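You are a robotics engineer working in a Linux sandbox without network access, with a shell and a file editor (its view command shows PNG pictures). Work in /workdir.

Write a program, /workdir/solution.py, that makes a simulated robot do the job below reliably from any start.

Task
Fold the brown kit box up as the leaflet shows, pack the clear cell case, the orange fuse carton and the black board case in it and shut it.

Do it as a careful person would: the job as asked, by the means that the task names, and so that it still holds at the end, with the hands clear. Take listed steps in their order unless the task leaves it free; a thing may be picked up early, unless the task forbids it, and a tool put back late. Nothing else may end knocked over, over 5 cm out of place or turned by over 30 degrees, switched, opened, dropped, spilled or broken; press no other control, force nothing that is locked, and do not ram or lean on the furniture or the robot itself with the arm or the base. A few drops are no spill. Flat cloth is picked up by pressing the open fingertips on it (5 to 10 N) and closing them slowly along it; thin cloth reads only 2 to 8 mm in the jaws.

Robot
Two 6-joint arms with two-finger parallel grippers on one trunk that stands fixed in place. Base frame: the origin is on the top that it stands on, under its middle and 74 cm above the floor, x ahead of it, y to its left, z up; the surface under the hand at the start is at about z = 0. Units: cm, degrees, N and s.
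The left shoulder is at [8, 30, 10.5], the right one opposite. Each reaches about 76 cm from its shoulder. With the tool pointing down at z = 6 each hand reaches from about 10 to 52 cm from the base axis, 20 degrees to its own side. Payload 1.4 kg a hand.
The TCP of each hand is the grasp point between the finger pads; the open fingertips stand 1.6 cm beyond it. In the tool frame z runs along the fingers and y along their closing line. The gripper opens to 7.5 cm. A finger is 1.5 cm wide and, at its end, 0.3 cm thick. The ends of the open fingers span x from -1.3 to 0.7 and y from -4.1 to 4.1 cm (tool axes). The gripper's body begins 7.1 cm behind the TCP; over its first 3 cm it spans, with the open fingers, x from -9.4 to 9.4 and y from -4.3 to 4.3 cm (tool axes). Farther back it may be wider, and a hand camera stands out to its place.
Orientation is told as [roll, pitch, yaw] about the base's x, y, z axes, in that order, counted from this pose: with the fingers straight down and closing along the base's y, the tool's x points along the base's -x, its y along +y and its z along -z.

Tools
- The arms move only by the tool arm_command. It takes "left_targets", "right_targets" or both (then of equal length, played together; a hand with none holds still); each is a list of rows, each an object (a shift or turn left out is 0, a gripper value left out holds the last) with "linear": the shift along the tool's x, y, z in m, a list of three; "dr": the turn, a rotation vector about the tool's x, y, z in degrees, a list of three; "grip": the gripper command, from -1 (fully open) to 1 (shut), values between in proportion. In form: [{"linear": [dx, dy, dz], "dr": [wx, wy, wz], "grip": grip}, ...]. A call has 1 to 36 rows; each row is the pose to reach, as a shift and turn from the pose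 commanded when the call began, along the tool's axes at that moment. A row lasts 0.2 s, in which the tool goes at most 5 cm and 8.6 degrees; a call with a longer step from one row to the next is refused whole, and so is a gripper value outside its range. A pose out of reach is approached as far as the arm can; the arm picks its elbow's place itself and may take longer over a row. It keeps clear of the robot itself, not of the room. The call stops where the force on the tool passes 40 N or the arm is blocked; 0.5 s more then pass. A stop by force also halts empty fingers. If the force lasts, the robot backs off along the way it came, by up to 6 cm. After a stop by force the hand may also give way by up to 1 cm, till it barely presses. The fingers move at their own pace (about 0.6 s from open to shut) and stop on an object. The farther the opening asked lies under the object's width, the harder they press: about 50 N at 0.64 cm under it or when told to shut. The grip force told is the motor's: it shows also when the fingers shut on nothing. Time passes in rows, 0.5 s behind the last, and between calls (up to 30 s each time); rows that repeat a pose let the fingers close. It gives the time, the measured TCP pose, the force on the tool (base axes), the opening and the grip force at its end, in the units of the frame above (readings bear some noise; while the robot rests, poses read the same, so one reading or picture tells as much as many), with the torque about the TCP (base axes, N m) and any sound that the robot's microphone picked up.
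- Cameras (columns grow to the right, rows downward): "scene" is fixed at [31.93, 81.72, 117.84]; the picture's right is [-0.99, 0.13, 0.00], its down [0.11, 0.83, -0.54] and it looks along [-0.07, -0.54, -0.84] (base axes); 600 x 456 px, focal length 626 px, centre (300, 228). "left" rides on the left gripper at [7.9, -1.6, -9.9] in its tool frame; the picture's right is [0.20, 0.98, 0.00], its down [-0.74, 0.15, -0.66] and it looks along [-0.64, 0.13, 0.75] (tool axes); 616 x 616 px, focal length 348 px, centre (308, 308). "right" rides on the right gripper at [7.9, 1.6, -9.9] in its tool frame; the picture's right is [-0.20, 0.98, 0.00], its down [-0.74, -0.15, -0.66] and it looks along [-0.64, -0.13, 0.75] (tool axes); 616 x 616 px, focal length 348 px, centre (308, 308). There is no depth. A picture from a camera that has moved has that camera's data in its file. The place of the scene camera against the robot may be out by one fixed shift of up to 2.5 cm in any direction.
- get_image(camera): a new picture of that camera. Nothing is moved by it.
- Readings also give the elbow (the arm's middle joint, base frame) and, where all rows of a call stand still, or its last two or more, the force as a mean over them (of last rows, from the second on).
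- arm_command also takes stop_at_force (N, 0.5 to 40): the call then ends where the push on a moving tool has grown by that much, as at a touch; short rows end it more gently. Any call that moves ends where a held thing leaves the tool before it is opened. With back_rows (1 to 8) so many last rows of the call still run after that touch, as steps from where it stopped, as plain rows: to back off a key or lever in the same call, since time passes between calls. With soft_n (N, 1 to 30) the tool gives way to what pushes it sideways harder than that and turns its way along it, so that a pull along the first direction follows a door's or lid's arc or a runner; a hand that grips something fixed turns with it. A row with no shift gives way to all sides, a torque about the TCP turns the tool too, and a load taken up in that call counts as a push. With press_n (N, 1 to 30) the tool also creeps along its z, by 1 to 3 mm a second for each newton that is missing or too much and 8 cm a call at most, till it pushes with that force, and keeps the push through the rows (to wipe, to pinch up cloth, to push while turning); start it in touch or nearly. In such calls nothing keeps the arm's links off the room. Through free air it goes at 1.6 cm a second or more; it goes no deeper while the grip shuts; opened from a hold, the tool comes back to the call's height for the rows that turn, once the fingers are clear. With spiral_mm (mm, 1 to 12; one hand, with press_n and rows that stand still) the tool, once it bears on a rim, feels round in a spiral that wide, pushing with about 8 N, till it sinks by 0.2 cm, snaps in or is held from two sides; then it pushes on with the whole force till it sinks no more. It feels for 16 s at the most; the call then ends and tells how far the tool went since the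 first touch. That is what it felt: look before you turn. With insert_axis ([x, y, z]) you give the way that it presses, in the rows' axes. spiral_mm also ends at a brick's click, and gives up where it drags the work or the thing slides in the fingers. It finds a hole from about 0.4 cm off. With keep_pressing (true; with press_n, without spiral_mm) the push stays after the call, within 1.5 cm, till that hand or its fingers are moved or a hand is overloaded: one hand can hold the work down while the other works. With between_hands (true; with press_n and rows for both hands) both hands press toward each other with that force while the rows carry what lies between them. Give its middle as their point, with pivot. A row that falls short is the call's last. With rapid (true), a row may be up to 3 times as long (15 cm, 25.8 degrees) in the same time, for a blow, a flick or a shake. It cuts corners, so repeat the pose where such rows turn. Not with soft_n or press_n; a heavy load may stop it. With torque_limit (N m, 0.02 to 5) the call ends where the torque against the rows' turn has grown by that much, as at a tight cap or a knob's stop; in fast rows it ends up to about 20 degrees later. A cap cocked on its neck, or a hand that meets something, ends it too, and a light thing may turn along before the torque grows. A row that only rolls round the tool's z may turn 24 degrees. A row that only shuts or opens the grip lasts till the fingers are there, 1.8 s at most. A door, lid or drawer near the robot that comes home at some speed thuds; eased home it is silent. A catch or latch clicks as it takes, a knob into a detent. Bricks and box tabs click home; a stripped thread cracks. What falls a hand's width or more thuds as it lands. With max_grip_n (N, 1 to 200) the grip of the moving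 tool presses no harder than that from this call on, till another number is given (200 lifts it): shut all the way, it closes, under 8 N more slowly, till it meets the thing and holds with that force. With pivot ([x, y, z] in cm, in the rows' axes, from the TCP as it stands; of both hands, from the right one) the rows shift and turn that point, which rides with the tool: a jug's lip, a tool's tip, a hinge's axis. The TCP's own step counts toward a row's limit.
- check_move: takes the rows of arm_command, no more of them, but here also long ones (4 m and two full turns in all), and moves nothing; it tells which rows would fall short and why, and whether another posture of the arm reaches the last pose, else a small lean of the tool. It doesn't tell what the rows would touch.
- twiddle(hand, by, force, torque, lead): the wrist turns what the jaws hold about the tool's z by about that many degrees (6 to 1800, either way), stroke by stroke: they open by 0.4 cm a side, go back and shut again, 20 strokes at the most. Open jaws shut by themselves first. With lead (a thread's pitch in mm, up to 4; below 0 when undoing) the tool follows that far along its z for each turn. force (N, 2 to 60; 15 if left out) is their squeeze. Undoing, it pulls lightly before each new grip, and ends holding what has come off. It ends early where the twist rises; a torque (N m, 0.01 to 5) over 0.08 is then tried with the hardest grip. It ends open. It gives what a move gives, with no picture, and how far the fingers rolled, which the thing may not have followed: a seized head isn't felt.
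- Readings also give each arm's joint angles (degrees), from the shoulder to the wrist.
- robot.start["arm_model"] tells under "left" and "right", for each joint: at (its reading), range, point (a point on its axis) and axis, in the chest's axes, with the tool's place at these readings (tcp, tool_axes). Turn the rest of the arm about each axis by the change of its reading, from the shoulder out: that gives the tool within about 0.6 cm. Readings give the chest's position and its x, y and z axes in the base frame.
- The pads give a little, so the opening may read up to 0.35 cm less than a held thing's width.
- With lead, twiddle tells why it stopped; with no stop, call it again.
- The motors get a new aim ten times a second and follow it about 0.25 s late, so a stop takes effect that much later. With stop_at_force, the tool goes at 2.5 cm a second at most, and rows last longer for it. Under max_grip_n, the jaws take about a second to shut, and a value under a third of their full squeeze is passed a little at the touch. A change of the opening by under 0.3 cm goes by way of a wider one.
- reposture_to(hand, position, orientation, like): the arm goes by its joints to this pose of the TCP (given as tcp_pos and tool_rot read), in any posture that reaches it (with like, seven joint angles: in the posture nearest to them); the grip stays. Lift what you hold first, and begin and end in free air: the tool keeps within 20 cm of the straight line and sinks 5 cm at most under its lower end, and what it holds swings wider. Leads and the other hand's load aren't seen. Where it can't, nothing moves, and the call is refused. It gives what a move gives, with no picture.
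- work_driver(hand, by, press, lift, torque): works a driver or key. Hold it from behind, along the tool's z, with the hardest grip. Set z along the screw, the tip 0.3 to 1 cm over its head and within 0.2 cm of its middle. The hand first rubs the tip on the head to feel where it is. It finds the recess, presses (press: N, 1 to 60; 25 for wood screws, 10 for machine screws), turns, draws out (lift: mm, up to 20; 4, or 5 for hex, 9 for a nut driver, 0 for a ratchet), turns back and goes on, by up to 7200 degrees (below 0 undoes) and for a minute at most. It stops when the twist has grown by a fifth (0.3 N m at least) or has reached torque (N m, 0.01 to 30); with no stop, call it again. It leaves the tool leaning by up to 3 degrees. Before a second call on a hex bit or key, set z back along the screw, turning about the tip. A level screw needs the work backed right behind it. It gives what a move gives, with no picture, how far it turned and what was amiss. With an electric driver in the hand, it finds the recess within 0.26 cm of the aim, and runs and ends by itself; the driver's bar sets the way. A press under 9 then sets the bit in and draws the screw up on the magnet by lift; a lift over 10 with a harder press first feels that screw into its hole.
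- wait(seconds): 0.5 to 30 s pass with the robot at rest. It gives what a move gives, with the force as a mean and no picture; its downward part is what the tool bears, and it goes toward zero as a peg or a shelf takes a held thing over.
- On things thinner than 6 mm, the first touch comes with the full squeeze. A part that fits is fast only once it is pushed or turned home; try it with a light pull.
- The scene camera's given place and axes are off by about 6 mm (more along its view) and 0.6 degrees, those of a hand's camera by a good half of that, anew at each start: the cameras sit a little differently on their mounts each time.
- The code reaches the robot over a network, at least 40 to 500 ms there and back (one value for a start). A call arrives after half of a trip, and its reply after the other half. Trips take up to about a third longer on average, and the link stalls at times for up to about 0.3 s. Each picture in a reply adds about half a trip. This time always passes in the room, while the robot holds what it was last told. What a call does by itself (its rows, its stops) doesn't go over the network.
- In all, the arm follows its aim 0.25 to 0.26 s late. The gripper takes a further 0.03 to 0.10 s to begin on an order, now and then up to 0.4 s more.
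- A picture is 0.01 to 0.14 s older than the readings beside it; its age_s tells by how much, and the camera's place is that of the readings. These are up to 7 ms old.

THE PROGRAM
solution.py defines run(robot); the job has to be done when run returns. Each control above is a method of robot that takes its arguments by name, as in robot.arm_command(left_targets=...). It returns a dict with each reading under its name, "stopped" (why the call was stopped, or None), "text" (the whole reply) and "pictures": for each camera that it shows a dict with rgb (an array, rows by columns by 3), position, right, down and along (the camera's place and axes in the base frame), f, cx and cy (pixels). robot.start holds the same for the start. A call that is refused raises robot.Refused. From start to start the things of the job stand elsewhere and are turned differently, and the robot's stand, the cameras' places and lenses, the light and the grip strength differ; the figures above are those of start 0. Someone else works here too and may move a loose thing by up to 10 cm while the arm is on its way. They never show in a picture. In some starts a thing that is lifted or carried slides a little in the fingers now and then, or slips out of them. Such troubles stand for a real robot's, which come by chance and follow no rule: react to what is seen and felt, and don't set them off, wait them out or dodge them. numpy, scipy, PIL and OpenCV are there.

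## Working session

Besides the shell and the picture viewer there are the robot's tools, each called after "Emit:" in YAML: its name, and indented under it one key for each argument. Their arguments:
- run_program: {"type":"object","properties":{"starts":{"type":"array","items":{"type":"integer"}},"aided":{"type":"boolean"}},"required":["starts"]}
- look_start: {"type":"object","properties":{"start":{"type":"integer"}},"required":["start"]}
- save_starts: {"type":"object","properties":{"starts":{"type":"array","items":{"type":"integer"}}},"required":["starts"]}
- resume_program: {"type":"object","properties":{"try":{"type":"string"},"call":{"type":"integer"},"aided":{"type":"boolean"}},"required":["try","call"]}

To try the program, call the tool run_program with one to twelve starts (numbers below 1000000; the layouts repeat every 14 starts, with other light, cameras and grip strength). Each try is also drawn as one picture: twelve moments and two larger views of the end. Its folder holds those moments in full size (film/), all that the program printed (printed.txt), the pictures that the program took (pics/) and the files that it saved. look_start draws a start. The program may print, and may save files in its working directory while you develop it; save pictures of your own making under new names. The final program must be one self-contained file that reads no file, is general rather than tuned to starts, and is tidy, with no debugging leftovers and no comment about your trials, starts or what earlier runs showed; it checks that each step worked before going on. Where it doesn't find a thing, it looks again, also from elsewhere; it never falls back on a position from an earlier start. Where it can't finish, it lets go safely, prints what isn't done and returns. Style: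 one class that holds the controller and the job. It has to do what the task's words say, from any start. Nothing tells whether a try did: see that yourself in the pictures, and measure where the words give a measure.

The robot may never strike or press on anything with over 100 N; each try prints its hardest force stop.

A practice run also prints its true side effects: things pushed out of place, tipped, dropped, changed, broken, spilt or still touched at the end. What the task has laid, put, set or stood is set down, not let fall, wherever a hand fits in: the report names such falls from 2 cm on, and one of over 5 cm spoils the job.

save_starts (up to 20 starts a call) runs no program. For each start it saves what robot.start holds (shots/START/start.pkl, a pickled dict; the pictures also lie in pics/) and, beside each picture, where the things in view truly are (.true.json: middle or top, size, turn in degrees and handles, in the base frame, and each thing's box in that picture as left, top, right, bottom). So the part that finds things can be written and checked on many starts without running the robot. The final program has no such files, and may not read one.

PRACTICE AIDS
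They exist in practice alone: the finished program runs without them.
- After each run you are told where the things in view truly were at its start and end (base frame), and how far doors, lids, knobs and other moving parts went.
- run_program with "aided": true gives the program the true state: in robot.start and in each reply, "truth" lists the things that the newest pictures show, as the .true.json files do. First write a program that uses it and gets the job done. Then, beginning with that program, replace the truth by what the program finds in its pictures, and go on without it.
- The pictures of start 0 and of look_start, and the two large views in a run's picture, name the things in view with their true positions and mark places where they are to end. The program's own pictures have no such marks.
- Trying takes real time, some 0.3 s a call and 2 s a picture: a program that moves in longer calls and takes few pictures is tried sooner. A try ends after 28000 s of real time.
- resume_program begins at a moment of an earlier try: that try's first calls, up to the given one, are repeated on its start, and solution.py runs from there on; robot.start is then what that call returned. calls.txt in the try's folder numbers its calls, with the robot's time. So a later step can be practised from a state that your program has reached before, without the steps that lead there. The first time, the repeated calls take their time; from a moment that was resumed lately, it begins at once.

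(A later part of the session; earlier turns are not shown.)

Emit:
run_program:
  starts: [0,1,2,3,5,6,7,9,10,11,12,13]
  aided: true

```text
start 0: the program ran to its end; ended at 1714 s after 984 calls; force stops 0; side effects: none; picture: runs/077_start0/film.png
truly, at the start (base frame, cm): brown kit box middle [15.8, 15.2, 0.2], turned -101.0 degrees; clear cell case middle [25.3, 37.8, 1.2], turned -162.0 degrees; orange fuse carton middle [34.7, 31.0, 1.4], turned -146.0 degrees; black board case middle [9.0, -10.8, 1.1], turned -166.0 degrees; brown kit box left lid wing middle [34.0, 22.0, 0.2], turned to 0.0 degrees (shut 90.0, open 0.0); brown kit box left back ear middle [26.1, 24.5, 0.2], turned to 0.0 degrees (shut 90.0, open 0.0); brown kit box lid flap middle [39.1, 10.7, 0.2], turned to 0.0 degrees (shut 90.0, open 0.0); brown kit box lid middle [31.8, 12.1, 0.2], turned to -0.0 degrees (shut 90.0, open 0.0); brown kit box left side middle [18.0, 26.1, 0.2], turned to 0.0 degrees (shut 90.0, open 0.0); brown kit box back wall middle [24.1, 13.6, 0.2], turned to -0.0 degrees (shut 90.0, open 0.0); leaflet middle [49.3, -5.3, 13.3], turned -136.0 degrees; brown kit box left front ear middle [9.6, 27.7, 0.2], turned to 0.0 degrees (shut 90.0, open 0.0); brown kit box front wall middle [7.6, 16.8, 0.2], turned to -0.0 degrees (shut 90.0, open 0.0); brown kit box right side middle [13.7, 4.3, 0.2], turned to 0.0 degrees (shut 90.0, open 0.0); brown kit box wall top middle [5.4, 17.2, 0.2], turned to -0.0 degrees (shut 90.0, open 0.0); parts bin middle [76.7, 22.3, 6.3], turned -135.0 degrees
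truly, at the end (base frame, cm): brown kit box middle [18.0, 0.5, 0.2], turned -75.0 degrees; clear cell case middle [17.0, 5.4, 1.5], turned -78.0 degrees; brown kit box inside top [18.1, 0.5, 0.3], turned -75.0 degrees; orange fuse carton middle [18.1, 0.4, 1.7], turned 104.0 degrees; black board case middle [22.2, -23.3, 1.1], turned 74.0 degrees; brown kit box left lid wing middle [27.9, 11.7, 8.3], turned to 102.1 degrees (shut 90.0, open 0.0); brown kit box lid flap middle [34.4, 4.7, 12.9], turned to 59.4 degrees (shut 90.0, open 0.0); brown kit box left side middle [15.7, 9.3, 2.1], turned to 91.8 degrees (shut 90.0, open 0.0); brown kit box left back ear middle [22.2, 8.7, 2.0], turned to 87.7 degrees (shut 90.0, open 0.0); brown kit box right lid wing middle [32.1, -4.6, 8.4], turned to 97.9 degrees (shut 90.0, open 0.0); brown kit box right side middle [20.3, -8.4, 2.1], turned to 90.5 degrees (shut 90.0, open 0.0); brown kit box lid middle [30.8, 3.8, 7.2], turned to 0.5 degrees (shut 90.0, open 0.0); brown kit box right back ear middle [25.6, -4.7, 2.1], turned to 90.5 degrees (shut 90.0, open 0.0); brown kit box back wall middle [25.5, 2.4, 1.6], turned to 45.4 degrees (shut 90.0, open 0.0); brown kit box wall top middle [12.1, -1.1, 4.1], turned to 79.9 degrees (shut 90.0, open 0.0); brown kit box inner wall middle [12.4, -1.0, 2.3], turned to 98.9 degrees (shut 90.0, open 0.0)
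truly, parts that move: brown kit box left lid wing turns from 90 (shut) to 0 (open) degrees: 0 at the start, 0 to 172 on the way, 102.1 at the end; brown kit box left back ear turns from 90 (shut) to 0 (open) degrees: 0 at the start, -70.5 to 150.4 on the way, 87.7 at the end; brown kit box lid flap turns from 90 (shut) to 0 (open) degrees: 0 at the start, 0 to 122.2 on the way, 59.4 at the end; brown kit box lid turns from 90 (shut) to 0 (open) degrees: -0 at the start, -1.6 to 10.7 on the way, 0.5 at the end; brown kit box left side turns from 90 (shut) to 0 (open) degrees: 0 at the start, 0 to 158.1 on the way, 91.8 at the end; brown kit box back wall turns from 90 (shut) to 0 (open) degrees: -0 at the start, -0.4 to 90.7 on the way, 45.4 at the end; brown kit box left front ear turns from 90 (shut) to 0 (open) degrees: 0 at the start, -70.6 to 160 on the way, 89.5 at the end; brown kit box front wall turns from 90 (shut) to 0 (open) degrees: -0 at the start, -0.1 to 90.8 on the way, 89.3 at the end
clear cell case: the clear cell case is not where it was
black board case: the black board case has slipped from the jaws
black board case: the box is nowhere to be seen
black board case: the box is nowhere to be seen
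black board case: the box is nowhere to be seen
black board case: the box is nowhere to be seen
black board case: the box is nowhere to be seen
black board case: the box is nowhere to be seen
Not done: the step "black board case" and those after it, because it did not succeed in 6 tries.

start 1: the program ran to its end; ended at 2034 s after 1003 calls; force stops 0; side effects: none; picture: runs/077_start1/film.png
truly, at the start (base frame, cm): brown kit box middle [31.5, 37.5, 0.2], turned -26.0 degrees; clear cell case middle [52.5, 60.2, 1.2], turned -26.0 degrees; brown kit box inside top [31.5, 37.7, 0.3], turned -26.0 degrees; orange fuse carton middle [53.7, 50.4, 1.4], turned -25.0 degrees; black board case middle [17.9, 1.7, 1.1], turned 77.0 degrees; brown kit box left lid wing middle [29.5, 56.8, 0.2], turned to 0.0 degrees (shut 90.0, open 0.0); brown kit box left back ear middle [25.1, 49.8, 0.2], turned to 0.0 degrees (shut 90.0, open 0.0); brown kit box left side middle [21.5, 42.3, 0.2], turned to 0.0 degrees (shut 90.0, open 0.0); brown kit box lid middle [38.5, 52.1, 0.2], turned to -0.0 degrees (shut 90.0, open 0.0); brown kit box lid flap middle [41.7, 58.8, 0.2], turned to 0.0 degrees (shut 90.0, open 0.0); brown kit box back wall middle [35.1, 45.0, 0.2], turned to -0.0 degrees (shut 90.0, open 0.0); brown kit box left front ear middle [17.8, 34.7, 0.2], turned to 0.0 degrees (shut 90.0, open 0.0); brown kit box right lid wing middle [47.8, 47.9, 0.2], turned to 0.0 degrees (shut 90.0, open 0.0); brown kit box front wall middle [27.8, 30.0, 0.2], turned to -0.0 degrees (shut 90.0, open 0.0); brown kit box right back ear middle [45.1, 40.2, 0.2], turned to 0.0 degrees (shut 90.0, open 0.0); brown kit box wall top middle [26.8, 27.9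, 0.2], turned to -0.0 degrees (shut 90.0, open 0.0)
truly, at the end (base frame, cm): brown kit box middle [22.6, 13.9, 0.2], turned 107.0 degrees; brown kit box inside top [22.4, 13.8, 0.3], turned 107.0 degrees; brown kit box right side middle [20.0, 22.6, 2.1], turned to 90.0 degrees (shut 90.0, open 0.0); brown kit box right lid wing middle [19.7, 21.8, 2.3], turned to 98.5 degrees (shut 90.0, open 0.0); brown kit box wall top middle [28.5, 15.6, 4.1], turned to 84.8 degrees (shut 90.0, open 0.0); brown kit box right back ear middle [14.8, 18.7, 2.1], turned to 89.3 degrees (shut 90.0, open 0.0); brown kit box lid middle [21.9, 13.7, 3.7], turned to 95.9 degrees (shut 90.0, open 0.0); brown kit box inner wall middle [28.1, 15.5, 2.2], turned to 94.2 degrees (shut 90.0, open 0.0); brown kit box front wall middle [28.8, 15.7, 2.1], turned to 89.2 degrees (shut 90.0, open 0.0); brown kit box lid flap middle [27.7, 15.4, 1.9], turned to 83.5 degrees (shut 90.0, open 0.0); brown kit box back wall middle [16.4, 12.0, 2.1], turned to 87.0 degrees (shut 90.0, open 0.0); brown kit box left side middle [25.2, 5.2, 2.1], turned to 91.9 degrees (shut 90.0, open 0.0)
truly, parts that move: brown kit box left lid wing turns from 90 (shut) to 0 (open) degrees: 0 at the start, 0 to 172 on the way, 101.8 at the end; brown kit box left back ear turns from 90 (shut) to 0 (open) degrees: 0 at the start, -70.2 to 156.7 on the way, 89.4 at the end; brown kit box left side turns from 90 (shut) to 0 (open) degrees: 0 at the start, 0 to 157.9 on the way, 91.9 at the end; brown kit box lid turns from 90 (shut) to 0 (open) degrees: -0 at the start, -0.9 to 95.9 on the way, 95.9 at the end; brown kit box lid flap turns from 90 (shut) to 0 (open) degrees: 0 at the start, 0 to 126.4 on the way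, 83.5 at the end; brown kit box back wall turns from 90 (shut) to 0 (open) degrees: -0 at the start, -0.3 to 90.7 on the way, 87 at the end; brown kit box left front ear turns from 90 (shut) to 0 (open) degrees: 0 at the start, -68.3 to 152.5 on the way, 89.5 at the end; brown kit box right lid wing turns from 90 (shut) to 0 (open) degrees: 0 at the start, 0 to 167.7 on the way, 98.5 at the end
clear cell case: the clear cell case is not where it was
The box is folded, packed and shut.

start 2: the program ran to its end; ended at 2427 s after 1236 calls; force stops 1, the hardest at 40 N; side effects: none; picture: runs/077_start2/film.png
truly, at the start (base frame, cm): brown kit box middle [24.5, 33.3, 0.2], turned 157.0 degrees; clear cell case middle [32.3, 50.7, 1.2], turned -12.0 degrees; brown kit box inside top [24.4, 33.1, 0.3], turned 157.0 degrees; orange fuse carton middle [47.8, 35.0, 1.4], turned 147.0 degrees; black board case middle [0.5, 17.8, 1.1], turned -95.0 degrees; brown kit box left side middle [34.7, 28.9, 0.2], turned to 0.0 degrees (shut 90.0, open 0.0); brown kit box left front ear middle [38.1, 36.7, 0.2], turned to 0.0 degrees (shut 90.0, open 0.0); brown kit box left back ear middle [31.4, 21.3, 0.2], turned to 0.0 degrees (shut 90.0, open 0.0); brown kit box front wall middle [27.8, 41.0, 0.2], turned to -0.0 degrees (shut 90.0, open 0.0); brown kit box wall top middle [28.7, 43.1, 0.2], turned to -0.0 degrees (shut 90.0, open 0.0); brown kit box inner wall middle [29.6, 45.1, 0.2], turned to 0.0 degrees (shut 90.0, open 0.0); brown kit box back wall middle [21.2, 25.6, 0.2], turned to -0.0 degrees (shut 90.0, open 0.0); brown kit box left lid wing middle [27.3, 14.1, 0.2], turned to 0.0 degrees (shut 90.0, open 0.0); brown kit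 box lid middle [18.1, 18.4, 0.2], turned to -0.0 degrees (shut 90.0, open 0.0); leaflet middle [55.9, 4.2, 13.3], turned -139.0 degrees; brown kit box right side middle [14.3, 37.6, 0.2], turned to 0.0 degrees (shut 90.0, open 0.0)
truly, at the end (base frame, cm): brown kit box middle [23.8, 12.3, 0.2], turned 86.0 degrees; clear cell case middle [22.7, 7.4, 1.5], turned 86.0 degrees; brown kit box inside top [23.7, 12.3, 0.3], turned 86.0 degrees; orange fuse carton middle [23.5, 11.9, 1.7], turned -97.0 degrees; black board case middle [23.5, 17.8, 1.4], turned -95.0 degrees; brown kit box right lid wing middle [18.8, 21.4, 8.8], turned to 90.9 degrees (shut 90.0, open 0.0); brown kit box lid flap middle [19.8, 12.6, 14.2], turned to 88.7 degrees (shut 90.0, open 0.0); brown kit box lid middle [16.7, 12.8, 8.9], turned to 53.4 degrees (shut 90.0, open 0.0); brown kit box right side middle [24.5, 21.4, 2.1], turned to 90.9 degrees (shut 90.0, open 0.0); brown kit box right back ear middle [18.2, 19.6, 2.0], turned to 88.2 degrees (shut 90.0, open 0.0); brown kit box wall top middle [29.9, 11.9, 4.1], turned to 80.4 degrees (shut 90.0, open 0.0); brown kit box back wall middle [16.2, 12.9, 1.7], turned to 52.7 degrees (shut 90.0, open 0.0); brown kit box left lid wing middle [17.5, 4.1, 8.8], turned to 90.5 degrees (shut 90.0, open 0.0); brown kit box inner wall middle [29.5, 11.9, 2.3], turned to 98.3 degrees (shut 90.0, open 0.0); brown kit box front wall middle [30.2, 11.9, 2.1], turned to 89.3 degrees (shut 90.0, open 0.0); brown kit box left back ear middle [17.2, 5.9, 2.0], turned to 88.3 degrees (shut 90.0, open 0.0)
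truly, parts that move: brown kit box left side turns from 90 (shut) to 0 (open) degrees: 0 at the start, 0 to 157.9 on the way, 90.9 at the end; brown kit box left front ear turns from 90 (shut) to 0 (open) degrees: 0 at the start, -70 to 154.2 on the way, 89.5 at the end; brown kit box left back ear turns from 90 (shut) to 0 (open) degrees: 0 at the start, -70 to 157.4 on the way, 88.3 at the end; brown kit box front wall turns from 90 (shut) to 0 (open) degrees: -0 at the start, -0.1 to 90.7 on the way, 89.3 at the end; brown kit box wall top turns from 90 (shut) to 0 (open) degrees: -0 at the start, -0 to 95.5 on the way, 80.4 at the end; brown kit box inner wall turns from 90 (shut) to 0 (open) degrees: 0 at the start, 0 to 113.1 on the way, 98.3 at the end; brown kit box back wall turns from 90 (shut) to 0 (open) degrees: -0 at the start, -0.5 to 90.7 on the way, 52.7 at the end; brown kit box left lid wing turns from 90 (shut) to 0 (open) degrees: 0 at the start, 0 to 172 on the way, 90.5 at the end
flap: stopped in row 11 (right hand): the force on the tool passed its limit at 40 N (the readings are from after the stop); the commanded pose is now the measured one
flap: stopped in row 1 (right hand): the arm was blocked (hand on something outside); the commanded pose is now the measured one
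shut: the box is not where it was
shut: the box is not where it was
Not done: the step "shut" and those after it, because it did not succeed in 6 tries.

start 3: the program ran to its end; ended at 2604 s after 1357 calls; force stops 2, the hardest at 46 N; side effects: none; picture: runs/077_start3/film.png
truly, at the start (base frame, cm): brown kit box middle [35.4, 33.8, 0.2], turned 170.0 degrees; clear cell case middle [37.1, 55.7, 1.2], turned 108.0 degrees; brown kit box inside top [35.4, 33.6, 0.3], turned 170.0 degrees; orange fuse carton middle [55.7, 49.0, 1.4], turned 1.0 degrees; black board case middle [11.8, 4.4, 1.1], turned 128.0 degrees; brown kit box right front ear middle [26.0, 44.1, 0.2], turned to 0.0 degrees (shut 90.0, open 0.0); brown kit box inner wall middle [37.7, 46.5, 0.2], turned to 0.0 degrees (shut 90.0, open 0.0); brown kit box wall top middle [37.3, 44.3, 0.2], turned to -0.0 degrees (shut 90.0, open 0.0); brown kit box front wall middle [36.9, 42.0, 0.2], turned to -0.0 degrees (shut 90.0, open 0.0); brown kit box right side middle [24.5, 35.7, 0.2], turned to 0.0 degrees (shut 90.0, open 0.0); leaflet middle [49.4, -1.8, 13.3], turned -125.0 degrees; brown kit box right back ear middle [23.0, 27.6, 0.2], turned to 0.0 degrees (shut 90.0, open 0.0); brown kit box left front ear middle [47.8, 40.1, 0.2], turned to 0.0 degrees (shut 90.0, open 0.0); brown kit box back wall middle [33.9, 25.5, 0.2], turned to -0.0 degrees (shut 90.0, open 0.0); brown kit box left side middle [46.3, 31.8, 0.2], turned to 0.0 degrees (shut 90.0, open 0.0); brown kit box right lid wing middle [22.5, 19.4, 0.2], turned to 0.0 degrees (shut 90.0, open 0.0)
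truly, at the end (base frame, cm): brown kit box middle [13.8, 1.2, 0.2], turned -52.0 degrees; clear cell case middle [10.6, 5.4, 1.5], turned 132.0 degrees; orange fuse carton middle [14.2, 2.1, 1.7], turned -50.0 degrees; black board case middle [17.2, -2.7, 1.4], turned 128.0 degrees; brown kit box lid flap middle [24.3, 9.4, 12.9], turned to 83.8 degrees (shut 90.0, open 0.0); brown kit box left lid wing middle [17.3, 14.9, 7.5], turned to 92.7 degrees (shut 90.0, open 0.0); brown kit box lid middle [23.6, 8.8, 6.7], turned to 51.3 degrees (shut 90.0, open 0.0); brown kit box left back ear middle [14.4, 10.4, 2.0], turned to 88.9 degrees (shut 90.0, open 0.0); brown kit box back wall middle [20.4, 6.3, 0.7], turned to 16.3 degrees (shut 90.0, open 0.0); brown kit box right side middle [19.4, -6.0, 2.1], turned to 91.1 degrees (shut 90.0, open 0.0); brown kit box inner wall middle [9.3, -2.4, 2.3], turned to 99.9 degrees (shut 90.0, open 0.0)
truly, parts that move: brown kit box right front ear turns from 90 (shut) to 0 (open) degrees: 0 at the start, -69.1 to 161.2 on the way, 89.5 at the end; brown kit box inner wall turns from 90 (shut) to 0 (open) degrees: 0 at the start, 0 to 111.1 on the way, 99.9 at the end; brown kit box wall top turns from 90 (shut) to 0 (open) degrees: -0 at the start, -0 to 87.4 on the way, 78.9 at the end; brown kit box front wall turns from 90 (shut) to 0 (open) degrees: -0 at the start, -0.1 to 90.7 on the way, 89.4 at the end; brown kit box right side turns from 90 (shut) to 0 (open) degrees: 0 at the start, 0 to 157.7 on the way, 91.1 at the end; brown kit box right back ear turns from 90 (shut) to 0 (open) degrees: 0 at the start, -69 to 156.8 on the way, 90.6 at the end; brown kit box left front ear turns from 90 (shut) to 0 (open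) degrees: 0 at the start, -19 to 154.7 on the way, 89.5 at the end; brown kit box back wall turns from 90 (shut) to 0 (open) degrees: -0 at the start, -0.3 to 90.7 on the way, 16.3 at the end
left side: stopped in row 1 (left hand): the arm was blocked; the commanded pose is now the measured one
orange fuse carton: stopped in row 5 (left hand): the force on the tool passed its limit at 40 N (the readings are from after the stop); the commanded pose is now the measured one
orange fuse carton: the orange fuse carton is not where it was
black board case: the box is not where it was
shut: stopped in row 7 (left hand): the force on the tool passed its limit at 46 N (the readings are from after the stop); the commanded pose is now the measured one
shut: the box is not where it was
shut: the box is not where it was
shut: the box is nowhere to be seen
Not done: the step "shut" and those after it, because it did not succeed in 6 tries.

start 5: the program ran to its end; ended at 1742 s after 920 calls; force stops 1, the hardest at 40 N; side effects: none; picture: runs/077_start5/film.png
truly, at the start (base frame, cm): brown kit box middle [26.1, 34.3, 0.2], turned -131.0 degrees; clear cell case middle [52.6, 41.5, 1.2], turned 121.0 degrees; brown kit box inside top [26.2, 34.2, 0.3], turned -131.0 degrees; orange fuse carton middle [35.0, 49.9, 1.4], turned -114.0 degrees; black board case middle [12.5, 16.4, 1.1], turned -89.0 degrees; brown kit box inner wall middle [16.3, 42.8, 0.2], turned to 0.0 degrees (shut 90.0, open 0.0); brown kit box left front ear middle [26.9, 48.3, 0.2], turned to 0.0 degrees (shut 90.0, open 0.0); brown kit box wall top middle [18.0, 41.3, 0.2], turned to -0.0 degrees (shut 90.0, open 0.0); brown kit box front wall middle [19.7, 39.8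, 0.2], turned to -0.0 degrees (shut 90.0, open 0.0); brown kit box left side middle [33.3, 42.7, 0.2], turned to 0.0 degrees (shut 90.0, open 0.0); brown kit box right front ear middle [12.4, 31.5, 0.2], turned to 0.0 degrees (shut 90.0, open 0.0); brown kit box right side middle [18.8, 25.9, 0.2], turned to 0.0 degrees (shut 90.0, open 0.0); brown kit box left back ear middle [39.6, 37.3, 0.2], turned to 0.0 degrees (shut 90.0, open 0.0); brown kit box back wall middle [32.4, 28.9, 0.2], turned to -0.0 degrees (shut 90.0, open 0.0); brown kit box right back ear middle [25.1, 20.5, 0.2], turned to 0.0 degrees (shut 90.0, open 0.0); leaflet middle [61.0, 9.6, 13.3], turned -133.0 degrees
truly, at the end (base frame, cm): brown kit box middle [21.8, 14.5, 0.2], turned 106.0 degrees; brown kit box inside top [21.6, 14.5, 0.3], turned 106.0 degrees; brown kit box right lid wing middle [19.0, 22.5, 2.6], turned to 102.0 degrees (shut 90.0, open 0.0); brown kit box right side middle [19.2, 23.3, 2.1], turned to 89.9 degrees (shut 90.0, open 0.0); brown kit box right front ear middle [25.8, 22.7, 2.1], turned to 89.5 degrees (shut 90.0, open 0.0); brown kit box wall top middle [27.7, 16.2, 4.1], turned to 80.5 degrees (shut 90.0, open 0.0); brown kit box lid middle [21.1, 14.3, 4.0], turned to 93.3 degrees (shut 90.0, open 0.0); brown kit box right back ear middle [14.0, 19.5, 2.1], turned to 89.3 degrees (shut 90.0, open 0.0); brown kit box lid flap middle [26.9, 16.0, 2.5], turned to 86.0 degrees (shut 90.0, open 0.0); brown kit box inner wall middle [27.3, 16.1, 2.3], turned to 98.3 degrees (shut 90.0, open 0.0); brown kit box front wall middle [28.0, 16.3, 2.1], turned to 89.3 degrees (shut 90.0, open 0.0); brown kit box back wall middle [15.5, 12.7, 2.1], turned to 86.8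 degrees (shut 90.0, open 0.0); brown kit box left side middle [24.4, 5.7, 2.1], turned to 89.5 degrees (shut 90.0, open 0.0)
truly, parts that move: brown kit box inner wall turns from 90 (shut) to 0 (open) degrees: 0 at the start, 0 to 111.3 on the way, 98.3 at the end; brown kit box left front ear turns from 90 (shut) to 0 (open) degrees: 0 at the start, -22.7 to 152 on the way, 89.5 at the end; brown kit box wall top turns from 90 (shut) to 0 (open) degrees: -0 at the start, -0 to 95.5 on the way, 80.5 at the end; brown kit box front wall turns from 90 (shut) to 0 (open) degrees: -0 at the start, -0.1 to 90.8 on the way, 89.3 at the end; brown kit box left side turns from 90 (shut) to 0 (open) degrees: 0 at the start, 0 to 144.1 on the way, 89.5 at the end; brown kit box right front ear turns from 90 (shut) to 0 (open) degrees: 0 at the start, -63.5 to 160.9 on the way, 89.5 at the end; brown kit box right side turns from 90 (shut) to 0 (open) degrees: 0 at the start, 0 to 156.1 on the way, 89.9 at the end; brown kit box left back ear turns from 90 (shut) to 0 (open) degrees: 0 at the start, -22.7 to 154.5 on the way, 89.2 at the end
flap: stopped in row 12 (right hand): the force on the tool passed its limit at 40 N (the readings are from after the stop); the commanded pose is now the measured one
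The box is folded, packed and shut.

start 6: the program ran to its end; ended at 2320 s after 1117 calls; force stops 0; side effects: none; picture: runs/077_start6/film.png
truly, at the start (base frame, cm): brown kit box middle [28.8, 31.4, 0.2], turned -137.0 degrees; clear cell case middle [54.3, 50.1, 1.2], turned -45.0 degrees; brown kit box inside top [28.9, 31.3, 0.3], turned -137.0 degrees; orange fuse carton middle [33.9, 54.2, 1.4], turned -21.0 degrees; black board case middle [9.5, 17.4, 1.1], turned -45.0 degrees; brown kit box inner wall middle [20.0, 40.9, 0.2], turned to 0.0 degrees (shut 90.0, open 0.0); brown kit box wall top middle [21.5, 39.2, 0.2], turned to -0.0 degrees (shut 90.0, open 0.0); brown kit box left front ear middle [31.1, 45.2, 0.2], turned to 0.0 degrees (shut 90.0, open 0.0); brown kit box front wall middle [23.1, 37.6, 0.2], turned to -0.0 degrees (shut 90.0, open 0.0); brown kit box right front ear middle [14.9, 30.1, 0.2], turned to 0.0 degrees (shut 90.0, open 0.0); brown kit box left side middle [36.9, 39.0, 0.2], turned to 0.0 degrees (shut 90.0, open 0.0); brown kit box right side middle [20.6, 23.9, 0.2], turned to 0.0 degrees (shut 90.0, open 0.0); leaflet middle [53.1, -4.0, 13.3], turned -133.0 degrees; brown kit box left back ear middle [42.5, 32.9, 0.2], turned to 0.0 degrees (shut 90.0, open 0.0); brown kit box back wall middle [34.5, 25.3, 0.2], turned to -0.0 degrees (shut 90.0, open 0.0); brown kit box right back ear middle [26.3, 17.8, 0.2], turned to 0.0 degrees (shut 90.0, open 0.0)
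truly, at the end (base frame, cm): brown kit box middle [11.9, 2.3, 0.2], turned -63.0 degrees; clear cell case middle [8.5, 6.3, 1.5], turned -58.0 degrees; orange fuse carton middle [11.8, 2.7, 1.7], turned -64.0 degrees; black board case middle [14.6, -1.9, 1.4], turned -68.0 degrees; brown kit box left lid wing middle [12.6, 12.1, 8.4], turned to 102.6 degrees (shut 90.0, open 0.0); brown kit box lid flap middle [15.3, 4.1, 15.6], turned to -5.0 degrees (shut 90.0, open 0.0); brown kit box lid middle [17.7, 5.3, 8.7], turned to 59.4 degrees (shut 90.0, open 0.0); brown kit box left back ear middle [14.1, 11.2, 2.0], turned to 88.7 degrees (shut 90.0, open 0.0); brown kit box left side middle [7.7, 10.4, 2.1], turned to 91.3 degrees (shut 90.0, open 0.0); brown kit box back wall middle [18.6, 5.8, 1.7], turned to 53.0 degrees (shut 90.0, open 0.0); brown kit box wall top middle [6.5, -0.5, 4.1], turned to 85.2 degrees (shut 90.0, open 0.0); brown kit box inner wall middle [6.8, -0.3, 2.2], turned to 93.8 degrees (shut 90.0, open 0.0); brown kit box front wall middle [6.2, -0.7, 2.1], turned to 89.3 degrees (shut 90.0, open 0.0)
truly, parts that move: brown kit box inner wall turns from 90 (shut) to 0 (open) degrees: 0 at the start, 0 to 111.1 on the way, 93.8 at the end; brown kit box wall top turns from 90 (shut) to 0 (open) degrees: -0 at the start, -0 to 98.1 on the way, 85.2 at the end; brown kit box left front ear turns from 90 (shut) to 0 (open) degrees: 0 at the start, -35.7 to 156.9 on the way, 89.5 at the end; brown kit box front wall turns from 90 (shut) to 0 (open) degrees: -0 at the start, -0.1 to 90.8 on the way, 89.3 at the end; brown kit box right front ear turns from 90 (shut) to 0 (open) degrees: 0 at the start, -67.7 to 163.7 on the way, 89.5 at the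 end; brown kit box left side turns from 90 (shut) to 0 (open) degrees: 0 at the start, 0 to 148.3 on the way, 91.3 at the end; brown kit box right side turns from 90 (shut) to 0 (open) degrees: 0 at the start, 0 to 158.1 on the way, 92 at the end; brown kit box left back ear turns from 90 (shut) to 0 (open) degrees: 0 at the start, -35.7 to 149.6 on the way, 88.7 at the end
black board case: a pose was out of reach
flap: stopped in row 1 (right hand): the arm was blocked (hand on something outside); the commanded pose is now the measured one
flap: stopped in row 1 (right hand): the arm was blocked (hand on something outside); the commanded pose is now the measured one
flap: stopped in row 1 (right hand): the arm was blocked (hand on something outside); the commanded pose is now the measured one
clear cell case: the clear cell case is not where it was
shut: no hand can move the box
shut: no hand can move the box
shut: no hand can move the box
Not done: the step "shut" and those after it, because it did not succeed in 6 tries.

start 7: the program ran to its end; ended at 2483 s after 1150 calls; force stops 1, the hardest at 40 N; side effects: none; picture: runs/077_start7/film.png
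truly, at the start (base frame, cm): brown kit box middle [27.0, 19.9, 0.2], turned -98.0 degrees; clear cell case middle [51.6, 34.4, 1.2], turned -41.0 degrees; brown kit box inside top [27.2, 19.9, 0.3], turned -98.0 degrees; orange fuse carton middle [44.2, 40.7, 1.4], turned 139.0 degrees; black board case middle [10.9, 4.6, 1.1], turned -116.0 degrees; brown kit box left back ear middle [36.9, 29.7, 0.2], turned to 0.0 degrees (shut 90.0, open 0.0); brown kit box left lid wing middle [44.8, 27.5, 0.2], turned to 0.0 degrees (shut 90.0, open 0.0); brown kit box left side middle [28.6, 30.9, 0.2], turned to 0.0 degrees (shut 90.0, open 0.0); brown kit box back wall middle [35.3, 18.7, 0.2], turned to -0.0 degrees (shut 90.0, open 0.0); brown kit box lid middle [43.1, 17.6, 0.2], turned to -0.0 degrees (shut 90.0, open 0.0); brown kit box lid flap middle [50.4, 16.5, 0.2], turned to 0.0 degrees (shut 90.0, open 0.0); brown kit box left front ear middle [20.2, 32.1, 0.2], turned to 0.0 degrees (shut 90.0, open 0.0); brown kit box right lid wing middle [41.9, 7.5, 0.2], turned to 0.0 degrees (shut 90.0, open 0.0); brown kit box right back ear middle [33.6, 7.8, 0.2], turned to 0.0 degrees (shut 90.0, open 0.0); brown kit box front wall middle [18.7, 21.2, 0.2], turned to -0.0 degrees (shut 90.0, open 0.0); brown kit box wall top middle [16.5, 21.5, 0.2], turned to -0.0 degrees (shut 90.0, open 0.0)
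truly, at the end (base frame, cm): brown kit box middle [26.9, 12.2, 0.2], turned 87.0 degrees; clear cell case middle [24.3, 7.7, 1.5], turned 87.0 degrees; brown kit box inside top [26.7, 12.2, 0.3], turned 87.0 degrees; orange fuse carton middle [24.2, 12.1, 1.7], turned -93.0 degrees; black board case middle [25.1, 16.8, 1.4], turned 86.0 degrees; brown kit box right lid wing middle [20.7, 21.1, 8.8], turned to 97.9 degrees (shut 90.0, open 0.0); brown kit box lid flap middle [21.3, 12.5, 14.4], turned to 89.6 degrees (shut 90.0, open 0.0); brown kit box lid middle [18.8, 12.6, 8.8], turned to 53.3 degrees (shut 90.0, open 0.0); brown kit box right side middle [27.4, 21.3, 2.1], turned to 90.1 degrees (shut 90.0, open 0.0); brown kit box right back ear middle [21.1, 19.5, 2.1], turned to 87.6 degrees (shut 90.0, open 0.0); brown kit box right front ear middle [33.3, 18.6, 2.1], turned to 89.5 degrees (shut 90.0, open 0.0); brown kit box wall top middle [33.0, 11.9, 4.1], turned to 81.1 degrees (shut 90.0, open 0.0); brown kit box back wall middle [19.1, 12.6, 1.6], turned to 46.6 degrees (shut 90.0, open 0.0); brown kit box left lid wing middle [19.8, 3.9, 8.8], turned to 90.5 degrees (shut 90.0, open 0.0); brown kit box inner wall middle [32.6, 11.9, 2.2], turned to 97.7 degrees (shut 90.0, open 0.0); brown kit box front wall middle [33.3, 11.9, 2.1], turned to 89.3 degrees (shut 90.0, open 0.0)
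truly, parts that move: brown kit box left back ear turns from 90 (shut) to 0 (open) degrees: 0 at the start, -29.8 to 157.3 on the way, 88.6 at the end; brown kit box left lid wing turns from 90 (shut) to 0 (open) degrees: 0 at the start, 0 to 172 on the way, 90.5 at the end; brown kit box left side turns from 90 (shut) to 0 (open) degrees: 0 at the start, -0.1 to 146.9 on the way, 89.7 at the end; brown kit box back wall turns from 90 (shut) to 0 (open) degrees: -0 at the start, -0.3 to 90.7 on the way, 46.6 at the end; brown kit box lid turns from 90 (shut) to 0 (open) degrees: -0 at the start, -0.9 to 96.1 on the way, 53.3 at the end; brown kit box lid flap turns from 90 (shut) to 0 (open) degrees: 0 at the start, 0 to 163 on the way, 89.6 at the end; brown kit box left front ear turns from 90 (shut) to 0 (open) degrees: 0 at the start, -29.8 to 152.3 on the way, 89.5 at the end; brown kit box right lid wing turns from 90 (shut) to 0 (open) degrees: 0 at the start, 0 to 172 on the way, 97.9 at the end
shut: stopped in row 7 (left hand): the force on the tool passed its limit at 40 N (the readings are from after the stop); the commanded pose is now the measured one
Not done: the step "shut" and those after it, because it did not succeed in 6 tries.

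start 9: the program ran to its end; ended at 2271 s after 1143 calls; force stops 0; side effects: none; picture: runs/077_start9/film.png
truly, at the start (base frame, cm): brown kit box middle [20.9, -14.1, 0.2], turned 139.0 degrees; clear cell case middle [0.9, -11.5, 1.2], turned 148.0 degrees; brown kit box inside top [20.8, -14.3, 0.3], turned 139.0 degrees; orange fuse carton middle [20.2, 21.5, 1.4], turned -114.0 degrees; black board case middle [10.8, -47.2, 1.1], turned 38.0 degrees; parts bin middle [53.5, 35.0, 6.3], turned -90.0 degrees; brown kit box left side middle [29.2, -21.5, 0.2], turned to 0.0 degrees (shut 90.0, open 0.0); brown kit box left front ear middle [34.8, -15.1, 0.2], turned to 0.0 degrees (shut 90.0, open 0.0); brown kit box left back ear middle [23.7, -27.7, 0.2], turned to 0.0 degrees (shut 90.0, open 0.0); leaflet middle [54.7, -15.6, 13.3], turned -85.0 degrees; brown kit box left lid wing middle [17.6, -33.2, 0.2], turned to 0.0 degrees (shut 90.0, open 0.0); brown kit box front wall middle [26.4, -7.8, 0.2], turned to -0.0 degrees (shut 90.0, open 0.0); brown kit box back wall middle [15.3, -20.4, 0.2], turned to -0.0 degrees (shut 90.0, open 0.0); brown kit box wall top middle [27.9, -6.1, 0.2], turned to -0.0 degrees (shut 90.0, open 0.0); brown kit box inner wall middle [29.4, -4.4, 0.2], turned to 0.0 degrees (shut 90.0, open 0.0); brown kit box lid middle [10.2, -26.3, 0.2], turned to -0.0 degrees (shut 90.0, open 0.0)
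truly, at the end (base frame, cm): brown kit box middle [19.6, -2.5, 0.2], turned -86.0 degrees; clear cell case middle [20.1, 3.4, 1.5], turned 91.0 degrees; brown kit box inside top [19.8, -2.5, 0.3], turned -86.0 degrees; orange fuse carton middle [19.7, -1.9, 1.7], turned -86.0 degrees; black board case middle [20.1, -7.1, 1.4], turned 95.0 degrees; brown kit box right lid wing middle [25.9, -10.7, 8.7], turned to 92.5 degrees (shut 90.0, open 0.0); brown kit box left lid wing middle [24.6, 6.5, 8.7], turned to 95.4 degrees (shut 90.0, open 0.0); brown kit box lid flap middle [24.0, -2.1, 15.7], turned to 26.7 degrees (shut 90.0, open 0.0); brown kit box right side middle [20.3, -11.6, 2.1], turned to 90.9 degrees (shut 90.0, open 0.0); brown kit box lid middle [26.7, -1.9, 8.9], turned to 54.4 degrees (shut 90.0, open 0.0); brown kit box left side middle [18.9, 6.6, 2.1], turned to 90.7 degrees (shut 90.0, open 0.0); brown kit box right back ear middle [26.2, -8.9, 2.0], turned to 89.1 degrees (shut 90.0, open 0.0); brown kit box left back ear middle [25.2, 4.9, 2.1], turned to 88.5 degrees (shut 90.0, open 0.0); brown kit box wall top middle [13.5, -2.9, 4.1], turned to 81.6 degrees (shut 90.0, open 0.0); brown kit box inner wall middle [13.9, -2.9, 2.2], turned to 97.2 degrees (shut 90.0, open 0.0); brown kit box front wall middle [13.2, -3.0, 2.1], turned to 89.3 degrees (shut 90.0, open 0.0)
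truly, parts that move: brown kit box left side turns from 90 (shut) to 0 (open) degrees: 0 at the start, 0 to 145.6 on the way, 90.7 at the end; brown kit box left front ear turns from 90 (shut) to 0 (open) degrees: 0 at the start, -27 to 158.3 on the way, 89.5 at the end; brown kit box left back ear turns from 90 (shut) to 0 (open) degrees: 0 at the start, -26.9 to 151.8 on the way, 88.5 at the end; brown kit box left lid wing turns from 90 (shut) to 0 (open) degrees: 0 at the start, 0 to 172 on the way, 95.4 at the end; brown kit box front wall turns from 90 (shut) to 0 (open) degrees: -0 at the start, -0.1 to 90.8 on the way, 89.3 at the end; brown kit box back wall turns from 90 (shut) to 0 (open) degrees: -0 at the start, -0.4 to 90.7 on the way, 52.1 at the end; brown kit box wall top turns from 90 (shut) to 0 (open) degrees: -0 at the start, -0 to 98.7 on the way, 81.6 at the end; brown kit box inner wall turns from 90 (shut) to 0 (open) degrees: 0 at the start, 0 to 111.5 on the way, 97.2 at the end
clear cell case: the clear cell case is not where it was
flap: stopped in row 1 (left hand): the arm was blocked (hand on something outside); the commanded pose is now the measured one
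shut: the box is not where it was
shut: the box is not where it was
Not done: the step "shut" and those after it, because it did not succeed in 6 tries.

start 10: the program ran to its end; ended at 1683 s after 809 calls; force stops 0; side effects: none; picture: runs/077_start10/film.png
truly, at the start (base frame, cm): brown kit box middle [25.0, -11.5, 0.2], turned 161.0 degrees; clear cell case middle [8.9, -9.4, 1.2], turned 170.0 degrees; brown kit box inside top [24.9, -11.6, 0.3], turned 161.0 degrees; orange fuse carton middle [22.7, 14.8, 1.4], turned 180.0 degrees; black board case middle [3.5, -47.0, 1.1], turned -43.0 degrees; brown kit box left back ear middle [32.9, -22.9, 0.2], turned to 0.0 degrees (shut 90.0, open 0.0); brown kit box left lid wing middle [29.3, -30.3, 0.2], turned to 0.0 degrees (shut 90.0, open 0.0); parts bin middle [53.5, 25.0, 6.3], turned -90.0 degrees; leaflet middle [53.8, -17.4, 13.3], turned -83.0 degrees; brown kit box left side middle [35.5, -15.0, 0.2], turned to 0.0 degrees (shut 90.0, open 0.0); brown kit box back wall middle [22.3, -19.4, 0.2], turned to -0.0 degrees (shut 90.0, open 0.0); brown kit box lid middle [19.8, -26.9, 0.2], turned to -0.0 degrees (shut 90.0, open 0.0); brown kit box left front ear middle [38.2, -7.0, 0.2], turned to 0.0 degrees (shut 90.0, open 0.0); brown kit box lid flap middle [17.5, -33.9, 0.2], turned to 0.0 degrees (shut 90.0, open 0.0); brown kit box front wall middle [27.7, -3.5, 0.2], turned to -0.0 degrees (shut 90.0, open 0.0); brown kit box inner wall middle [29.1, 0.8, 0.2], turned to 0.0 degrees (shut 90.0, open 0.0)
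truly, at the end (base frame, cm): brown kit box middle [19.0, -3.5, 0.2], turned -109.0 degrees; clear cell case middle [20.7, 0.9, 1.5], turned -109.0 degrees; brown kit box inside top [19.1, -3.6, 0.3], turned -109.0 degrees; orange fuse carton middle [19.2, -3.4, 1.7], turned 71.0 degrees; black board case middle [17.3, -8.4, 1.4], turned 74.0 degrees; brown kit box right back ear middle [22.5, -12.1, 2.1], turned to 89.2 degrees (shut 90.0, open 0.0); brown kit box right lid wing middle [16.6, -11.7, 2.7], turned to 98.9 degrees (shut 90.0, open 0.0); brown kit box right side middle [16.0, -12.2, 2.1], turned to 89.7 degrees (shut 90.0, open 0.0); brown kit box lid middle [19.6, -3.8, 4.1], turned to 92.3 degrees (shut 90.0, open 0.0); brown kit box back wall middle [25.1, -5.7, 2.1], turned to 86.7 degrees (shut 90.0, open 0.0); brown kit box left side middle [22.0, 5.1, 2.1], turned to 91.8 degrees (shut 90.0, open 0.0); brown kit box left lid wing middle [22.1, 4.3, 2.7], turned to 101.5 degrees (shut 90.0, open 0.0); brown kit box wall top middle [13.2, -1.5, 4.1], turned to 86.0 degrees (shut 90.0, open 0.0); brown kit box lid flap middle [14.0, -1.8, 2.7], turned to 86.7 degrees (shut 90.0, open 0.0); brown kit box inner wall middle [13.6, -1.6, 2.2], turned to 92.9 degrees (shut 90.0, open 0.0); brown kit box front wall middle [12.9, -1.4, 2.1], turned to 89.2 degrees (shut 90.0, open 0.0)
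truly, parts that move: brown kit box left back ear turns from 90 (shut) to 0 (open) degrees: 0 at the start, -68.2 to 157.3 on the way, 89.4 at the end; brown kit box left lid wing turns from 90 (shut) to 0 (open) degrees: 0 at the start, 0 to 171.4 on the way, 101.5 at the end; brown kit box left side turns from 90 (shut) to 0 (open) degrees: 0 at the start, 0 to 157.5 on the way, 91.8 at the end; brown kit box back wall turns from 90 (shut) to 0 (open) degrees: -0 at the start, -0.3 to 90.7 on the way, 86.7 at the end; brown kit box lid turns from 90 (shut) to 0 (open) degrees: -0 at the start, -0.9 to 93.7 on the way, 92.3 at the end; brown kit box left front ear turns from 90 (shut) to 0 (open) degrees: 0 at the start, -68.3 to 157.9 on the way, 89.5 at the end; brown kit box lid flap turns from 90 (shut) to 0 (open) degrees: 0 at the start, 0 to 133.5 on the way, 86.7 at the end; brown kit box front wall turns from 90 (shut) to 0 (open) degrees: -0 at the start, -0.1 to 90.7 on the way, 89.2 at the end
The box is folded, packed and shut.

start 11: the program ran to its end; ended at 1523 s after 799 calls; force stops 0; side effects: none; picture: runs/077_start11/film.png
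truly, at the start (base frame, cm): brown kit box middle [20.1, 15.5, 0.2], turned -46.0 degrees; clear cell case middle [26.7, 46.5, 1.2], turned 118.0 degrees; orange fuse carton middle [52.5, 32.4, 1.4], turned 139.0 degrees; black board case middle [0.0, 13.4, 1.1], turned -7.0 degrees; brown kit box right front ear middle [21.8, 1.6, 0.2], turned to 0.0 degrees (shut 90.0, open 0.0); brown kit box left lid wing middle [24.8, 34.2, 0.2], turned to 0.0 degrees (shut 90.0, open 0.0); leaflet middle [50.7, 1.1, 13.3], turned -126.0 degrees; brown kit box right side middle [27.9, 7.5, 0.2], turned to 0.0 degrees (shut 90.0, open 0.0); brown kit box left back ear middle [18.3, 29.2, 0.2], turned to 0.0 degrees (shut 90.0, open 0.0); brown kit box lid flap middle [37.0, 32.0, 0.2], turned to 0.0 degrees (shut 90.0, open 0.0); brown kit box inner wall middle [10.9, 6.4, 0.2], turned to 0.0 degrees (shut 90.0, open 0.0); brown kit box wall top middle [12.5, 8.0, 0.2], turned to -0.0 degrees (shut 90.0, open 0.0); brown kit box lid middle [31.7, 26.8, 0.2], turned to -0.0 degrees (shut 90.0, open 0.0); brown kit box front wall middle [14.1, 9.6, 0.2], turned to -0.0 degrees (shut 90.0, open 0.0); brown kit box right back ear middle [33.8, 13.4, 0.2], turned to 0.0 degrees (shut 90.0, open 0.0); brown kit box left side middle [12.3, 23.4, 0.2], turned to 0.0 degrees (shut 90.0, open 0.0)
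truly, at the end (base frame, cm): brown kit box middle [27.8, 33.8, 0.2], turned -141.0 degrees; clear cell case middle [26.7, 46.5, 1.2], turned 118.0 degrees; brown kit box inside top [27.9, 33.7, 0.3], turned -141.0 degrees; orange fuse carton middle [52.5, 32.4, 1.4], turned 139.0 degrees; black board case middle [41.7, 51.9, 1.1], turned 123.0 degrees; brown kit box wall top middle [23.9, 38.6, 4.1], turned to 80.0 degrees (shut 90.0, open 0.0); brown kit box right side middle [20.6, 28.1, 2.1], turned to 89.8 degrees (shut 90.0, open 0.0); brown kit box inner wall middle [24.2, 38.3, 2.3], turned to 98.7 degrees (shut 90.0, open 0.0); brown kit box back wall middle [32.9, 27.3, 0.7], turned to 16.2 degrees (shut 90.0, open 0.0); brown kit box right lid wing middle [29.9, 14.9, 3.0], turned to 1.4 degrees (shut 90.0, open 0.0); brown kit box left back ear middle [37.0, 33.4, 2.1], turned to 88.8 degrees (shut 90.0, open 0.0); brown kit box left side middle [34.9, 39.5, 2.1], turned to 89.6 degrees (shut 90.0, open 0.0); brown kit box lid middle [37.7, 21.4, 2.9], turned to -0.3 degrees (shut 90.0, open 0.0); brown kit box left lid wing middle [44.1, 26.8, 4.3], turned to 101.6 degrees (shut 90.0, open 0.0); brown kit box lid flap middle [42.1, 15.9, 4.9], turned to 0.5 degrees (shut 90.0, open 0.0)
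truly, parts that move: brown kit box right front ear turns from 90 (shut) to 0 (open) degrees: 0 at the start, -38.7 to 153.3 on the way, 89.5 at the end; brown kit box left lid wing turns from 90 (shut) to 0 (open) degrees: 0 at the start, 0 to 171.4 on the way, 101.6 at the end; brown kit box right side turns from 90 (shut) to 0 (open) degrees: 0 at the start, 0 to 149.1 on the way, 89.8 at the end; brown kit box left back ear turns from 90 (shut) to 0 (open) degrees: 0 at the start, -42.5 to 153 on the way, 88.8 at the end; brown kit box lid flap turns from 90 (shut) to 0 (open) degrees: 0 at the start, 0 to 0.5 on the way, 0.5 at the end; brown kit box inner wall turns from 90 (shut) to 0 (open) degrees: 0 at the start, 0 to 111.2 on the way, 98.7 at the end; brown kit box wall top turns from 90 (shut) to 0 (open) degrees: -0 at the start, -0 to 95.5 on the way, 80 at the end; brown kit box lid turns from 90 (shut) to 0 (open) degrees: -0 at the start, -0.8 to 1.5 on the way, -0.3 at the end
left side: stopped in row 1 (left hand): the arm was blocked (hand on something outside); the commanded pose is now the measured one
Not done: the step "right wing" and those after it, because it did not succeed in 6 tries.

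start 12: the program ran to its end; ended at 1625 s after 897 calls; force stops 0; side effects: none; picture: runs/077_start12/film.png
truly, at the start (base frame, cm): brown kit box middle [27.1, 33.3, 0.2], turned 81.0 degrees; clear cell case middle [28.7, 59.2, 1.2], turned 152.0 degrees; orange fuse carton middle [45.4, 48.1, 1.4], turned -30.0 degrees; black board case middle [9.2, 9.3, 1.1], turned -133.0 degrees; brown kit box inner wall middle [39.9, 31.2, 0.2], turned to 0.0 degrees (shut 90.0, open 0.0); brown kit box wall top middle [37.7, 31.6, 0.2], turned to -0.0 degrees (shut 90.0, open 0.0); brown kit box front wall middle [35.4, 32.0, 0.2], turned to -0.0 degrees (shut 90.0, open 0.0); brown kit box left front ear middle [33.7, 21.0, 0.2], turned to 0.0 degrees (shut 90.0, open 0.0); brown kit box right front ear middle [37.3, 42.9, 0.2], turned to 0.0 degrees (shut 90.0, open 0.0); brown kit box left side middle [25.4, 22.3, 0.2], turned to 0.0 degrees (shut 90.0, open 0.0); brown kit box right side middle [28.9, 44.3, 0.2], turned to 0.0 degrees (shut 90.0, open 0.0); brown kit box back wall middle [18.9, 34.7, 0.2], turned to -0.0 degrees (shut 90.0, open 0.0); leaflet middle [54.7, 8.8, 13.3], turned -142.0 degrees; brown kit box left back ear middle [17.2, 23.7, 0.2], turned to 0.0 degrees (shut 90.0, open 0.0); brown kit box right back ear middle [20.7, 45.6, 0.2], turned to 0.0 degrees (shut 90.0, open 0.0); brown kit box lid middle [11.1, 35.9, 0.2], turned to 0.0 degrees (shut 90.0, open 0.0)
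truly, at the end (base frame, cm): brown kit box middle [17.8, 3.5, 0.2], turned -78.0 degrees; clear cell case middle [17.2, 9.2, 1.5], turned 98.0 degrees; brown kit box inside top [18.0, 3.6, 0.3], turned -78.0 degrees; orange fuse carton middle [17.5, 3.9, 1.7], turned -78.0 degrees; black board case middle [18.8, -1.1, 1.4], turned -78.0 degrees; brown kit box left lid wing middle [16.5, 11.9, 2.9], turned to 98.4 degrees (shut 90.0, open 0.0); brown kit box left side middle [16.0, 12.5, 2.1], turned to 90.8 degrees (shut 90.0, open 0.0); brown kit box left back ear middle [22.4, 11.5, 2.1], turned to 89.3 degrees (shut 90.0, open 0.0); brown kit box lid middle [18.5, 3.7, 4.3], turned to 90.9 degrees (shut 90.0, open 0.0); brown kit box right lid wing middle [19.9, -4.7, 2.9], turned to 97.5 degrees (shut 90.0, open 0.0); brown kit box right side middle [19.7, -5.4, 2.1], turned to 89.4 degrees (shut 90.0, open 0.0); brown kit box back wall middle [24.2, 4.9, 2.1], turned to 86.5 degrees (shut 90.0, open 0.0); brown kit box wall top middle [11.8, 2.3, 4.1], turned to 83.4 degrees (shut 90.0, open 0.0); brown kit box lid flap middle [12.6, 2.5, 3.1], turned to 87.7 degrees (shut 90.0, open 0.0); brown kit box right back ear middle [25.2, -2.0, 2.1], turned to 89.2 degrees (shut 90.0, open 0.0); brown kit box inner wall middle [12.2, 2.4, 2.2], turned to 95.5 degrees (shut 90.0, open 0.0)
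truly, parts that move: brown kit box inner wall turns from 90 (shut) to 0 (open) degrees: 0 at the start, 0 to 112.5 on the way, 95.5 at the end; brown kit box wall top turns from 90 (shut) to 0 (open) degrees: -0 at the start, -0 to 97.7 on the way, 83.4 at the end; brown kit box front wall turns from 90 (shut) to 0 (open) degrees: -0 at the start, -0.1 to 90.7 on the way, 89.3 at the end; brown kit box left front ear turns from 90 (shut) to 0 (open) degrees: 0 at the start, -69.4 to 155.4 on the way, 89.5 at the end; brown kit box right front ear turns from 90 (shut) to 0 (open) degrees: 0 at the start, -54.5 to 160.4 on the way, 89.5 at the end; brown kit box left side turns from 90 (shut) to 0 (open) degrees: 0 at the start, 0 to 157.7 on the way, 90.8 at the end; brown kit box right side turns from 90 (shut) to 0 (open) degrees: 0 at the start, 0 to 153.5 on the way, 89.4 at the end; brown kit box back wall turns from 90 (shut) to 0 (open) degrees: -0 at the start, -0.3 to 90.8 on the way, 86.5 at the end
shut: a pose was out of reach
The box is folded, packed and shut.

start 13: the program ran to its end; ended at 1527 s after 804 calls; force stops 0; side effects: none; picture: runs/077_start13/film.png
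truly, at the start (base frame, cm): brown kit box middle [27.9, 29.6, 0.2], turned -81.0 degrees; clear cell case middle [43.5, 52.8, 1.2], turned 92.0 degrees; brown kit box inside top [28.0, 29.6, 0.3], turned -81.0 degrees; orange fuse carton middle [57.9, 42.7, 1.4], turned -95.0 degrees; black board case middle [17.4, 7.7, 1.1], turned -9.0 degrees; brown kit box left side middle [26.0, 40.5, 0.2], turned to 0.0 degrees (shut 90.0, open 0.0); brown kit box left front ear middle [17.7, 39.1, 0.2], turned to 0.0 degrees (shut 90.0, open 0.0); brown kit box left back ear middle [34.2, 41.9, 0.2], turned to 0.0 degrees (shut 90.0, open 0.0); brown kit box left lid wing middle [42.4, 42.3, 0.2], turned to 0.0 degrees (shut 90.0, open 0.0); brown kit box front wall middle [19.6, 28.2, 0.2], turned to -0.0 degrees (shut 90.0, open 0.0); leaflet middle [57.4, 5.5, 13.3], turned -141.0 degrees; brown kit box wall top middle [17.3, 27.8, 0.2], turned to -0.0 degrees (shut 90.0, open 0.0); brown kit box back wall middle [36.1, 30.9, 0.2], turned to -0.0 degrees (shut 90.0, open 0.0); brown kit box inner wall middle [15.1, 27.4, 0.2], turned to 0.0 degrees (shut 90.0, open 0.0); brown kit box lid middle [43.9, 32.2, 0.2], turned to -0.0 degrees (shut 90.0, open 0.0); brown kit box lid flap middle [51.2, 33.4, 0.2], turned to 0.0 degrees (shut 90.0, open 0.0)
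truly, at the end (base frame, cm): brown kit box middle [24.4, 30.3, 0.2], turned -141.0 degrees; clear cell case middle [43.5, 52.8, 1.2], turned 92.0 degrees; brown kit box inside top [24.6, 30.1, 0.3], turned -141.0 degrees; orange fuse carton middle [57.9, 42.7, 1.4], turned -95.0 degrees; black board case middle [30.1, 51.8, 1.1], turned 133.0 degrees; brown kit box wall top middle [20.6, 35.0, 4.1], turned to 85.8 degrees (shut 90.0, open 0.0); brown kit box inner wall middle [20.8, 34.7, 2.2], turned to 93.1 degrees (shut 90.0, open 0.0); brown kit box front wall middle [20.4, 35.2, 2.1], turned to 89.2 degrees (shut 90.0, open 0.0); brown kit box right side middle [17.4, 24.5, 2.1], turned to 90.3 degrees (shut 90.0, open 0.0); brown kit box right back ear middle [23.0, 21.1, 2.1], turned to 88.2 degrees (shut 90.0, open 0.0); brown kit box left front ear middle [25.8, 39.2, 2.1], turned to 89.5 degrees (shut 90.0, open 0.0); brown kit box left side middle [31.6, 36.1, 2.1], turned to 89.4 degrees (shut 90.0, open 0.0); brown kit box left back ear middle [33.7, 29.9, 2.1], turned to 87.9 degrees (shut 90.0, open 0.0); brown kit box back wall middle [29.7, 23.8, 0.7], turned to 15.2 degrees (shut 90.0, open 0.0); brown kit box right lid wing middle [27.9, 12.7, 4.1], turned to 102.7 degrees (shut 90.0, open 0.0); brown kit box lid middle [34.5, 17.9, 2.7], turned to -0.3 degrees (shut 90.0, open 0.0)
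truly, parts that move: brown kit box left side turns from 90 (shut) to 0 (open) degrees: 0 at the start, 0 to 146.7 on the way, 89.4 at the end; brown kit box left front ear turns from 90 (shut) to 0 (open) degrees: 0 at the start, -28.9 to 161 on the way, 89.5 at the end; brown kit box left back ear turns from 90 (shut) to 0 (open) degrees: 0 at the start, -28.9 to 154.5 on the way, 87.9 at the end; brown kit box left lid wing turns from 90 (shut) to 0 (open) degrees: 0 at the start, 0 to 162.1 on the way, 96.1 at the end; brown kit box front wall turns from 90 (shut) to 0 (open) degrees: -0 at the start, -0.1 to 90.7 on the way, 89.2 at the end; brown kit box wall top turns from 90 (shut) to 0 (open) degrees: -0 at the start, -0 to 98.5 on the way, 85.8 at the end; brown kit box back wall turns from 90 (shut) to 0 (open) degrees: -0 at the start, -0.5 to 42.4 on the way, 15.2 at the end; brown kit box inner wall turns from 90 (shut) to 0 (open) degrees: 0 at the start, 0 to 111.2 on the way, 93.1 at the end
Not done: the step "right wing" and those after it, because it did not succeed in 6 tries.
```

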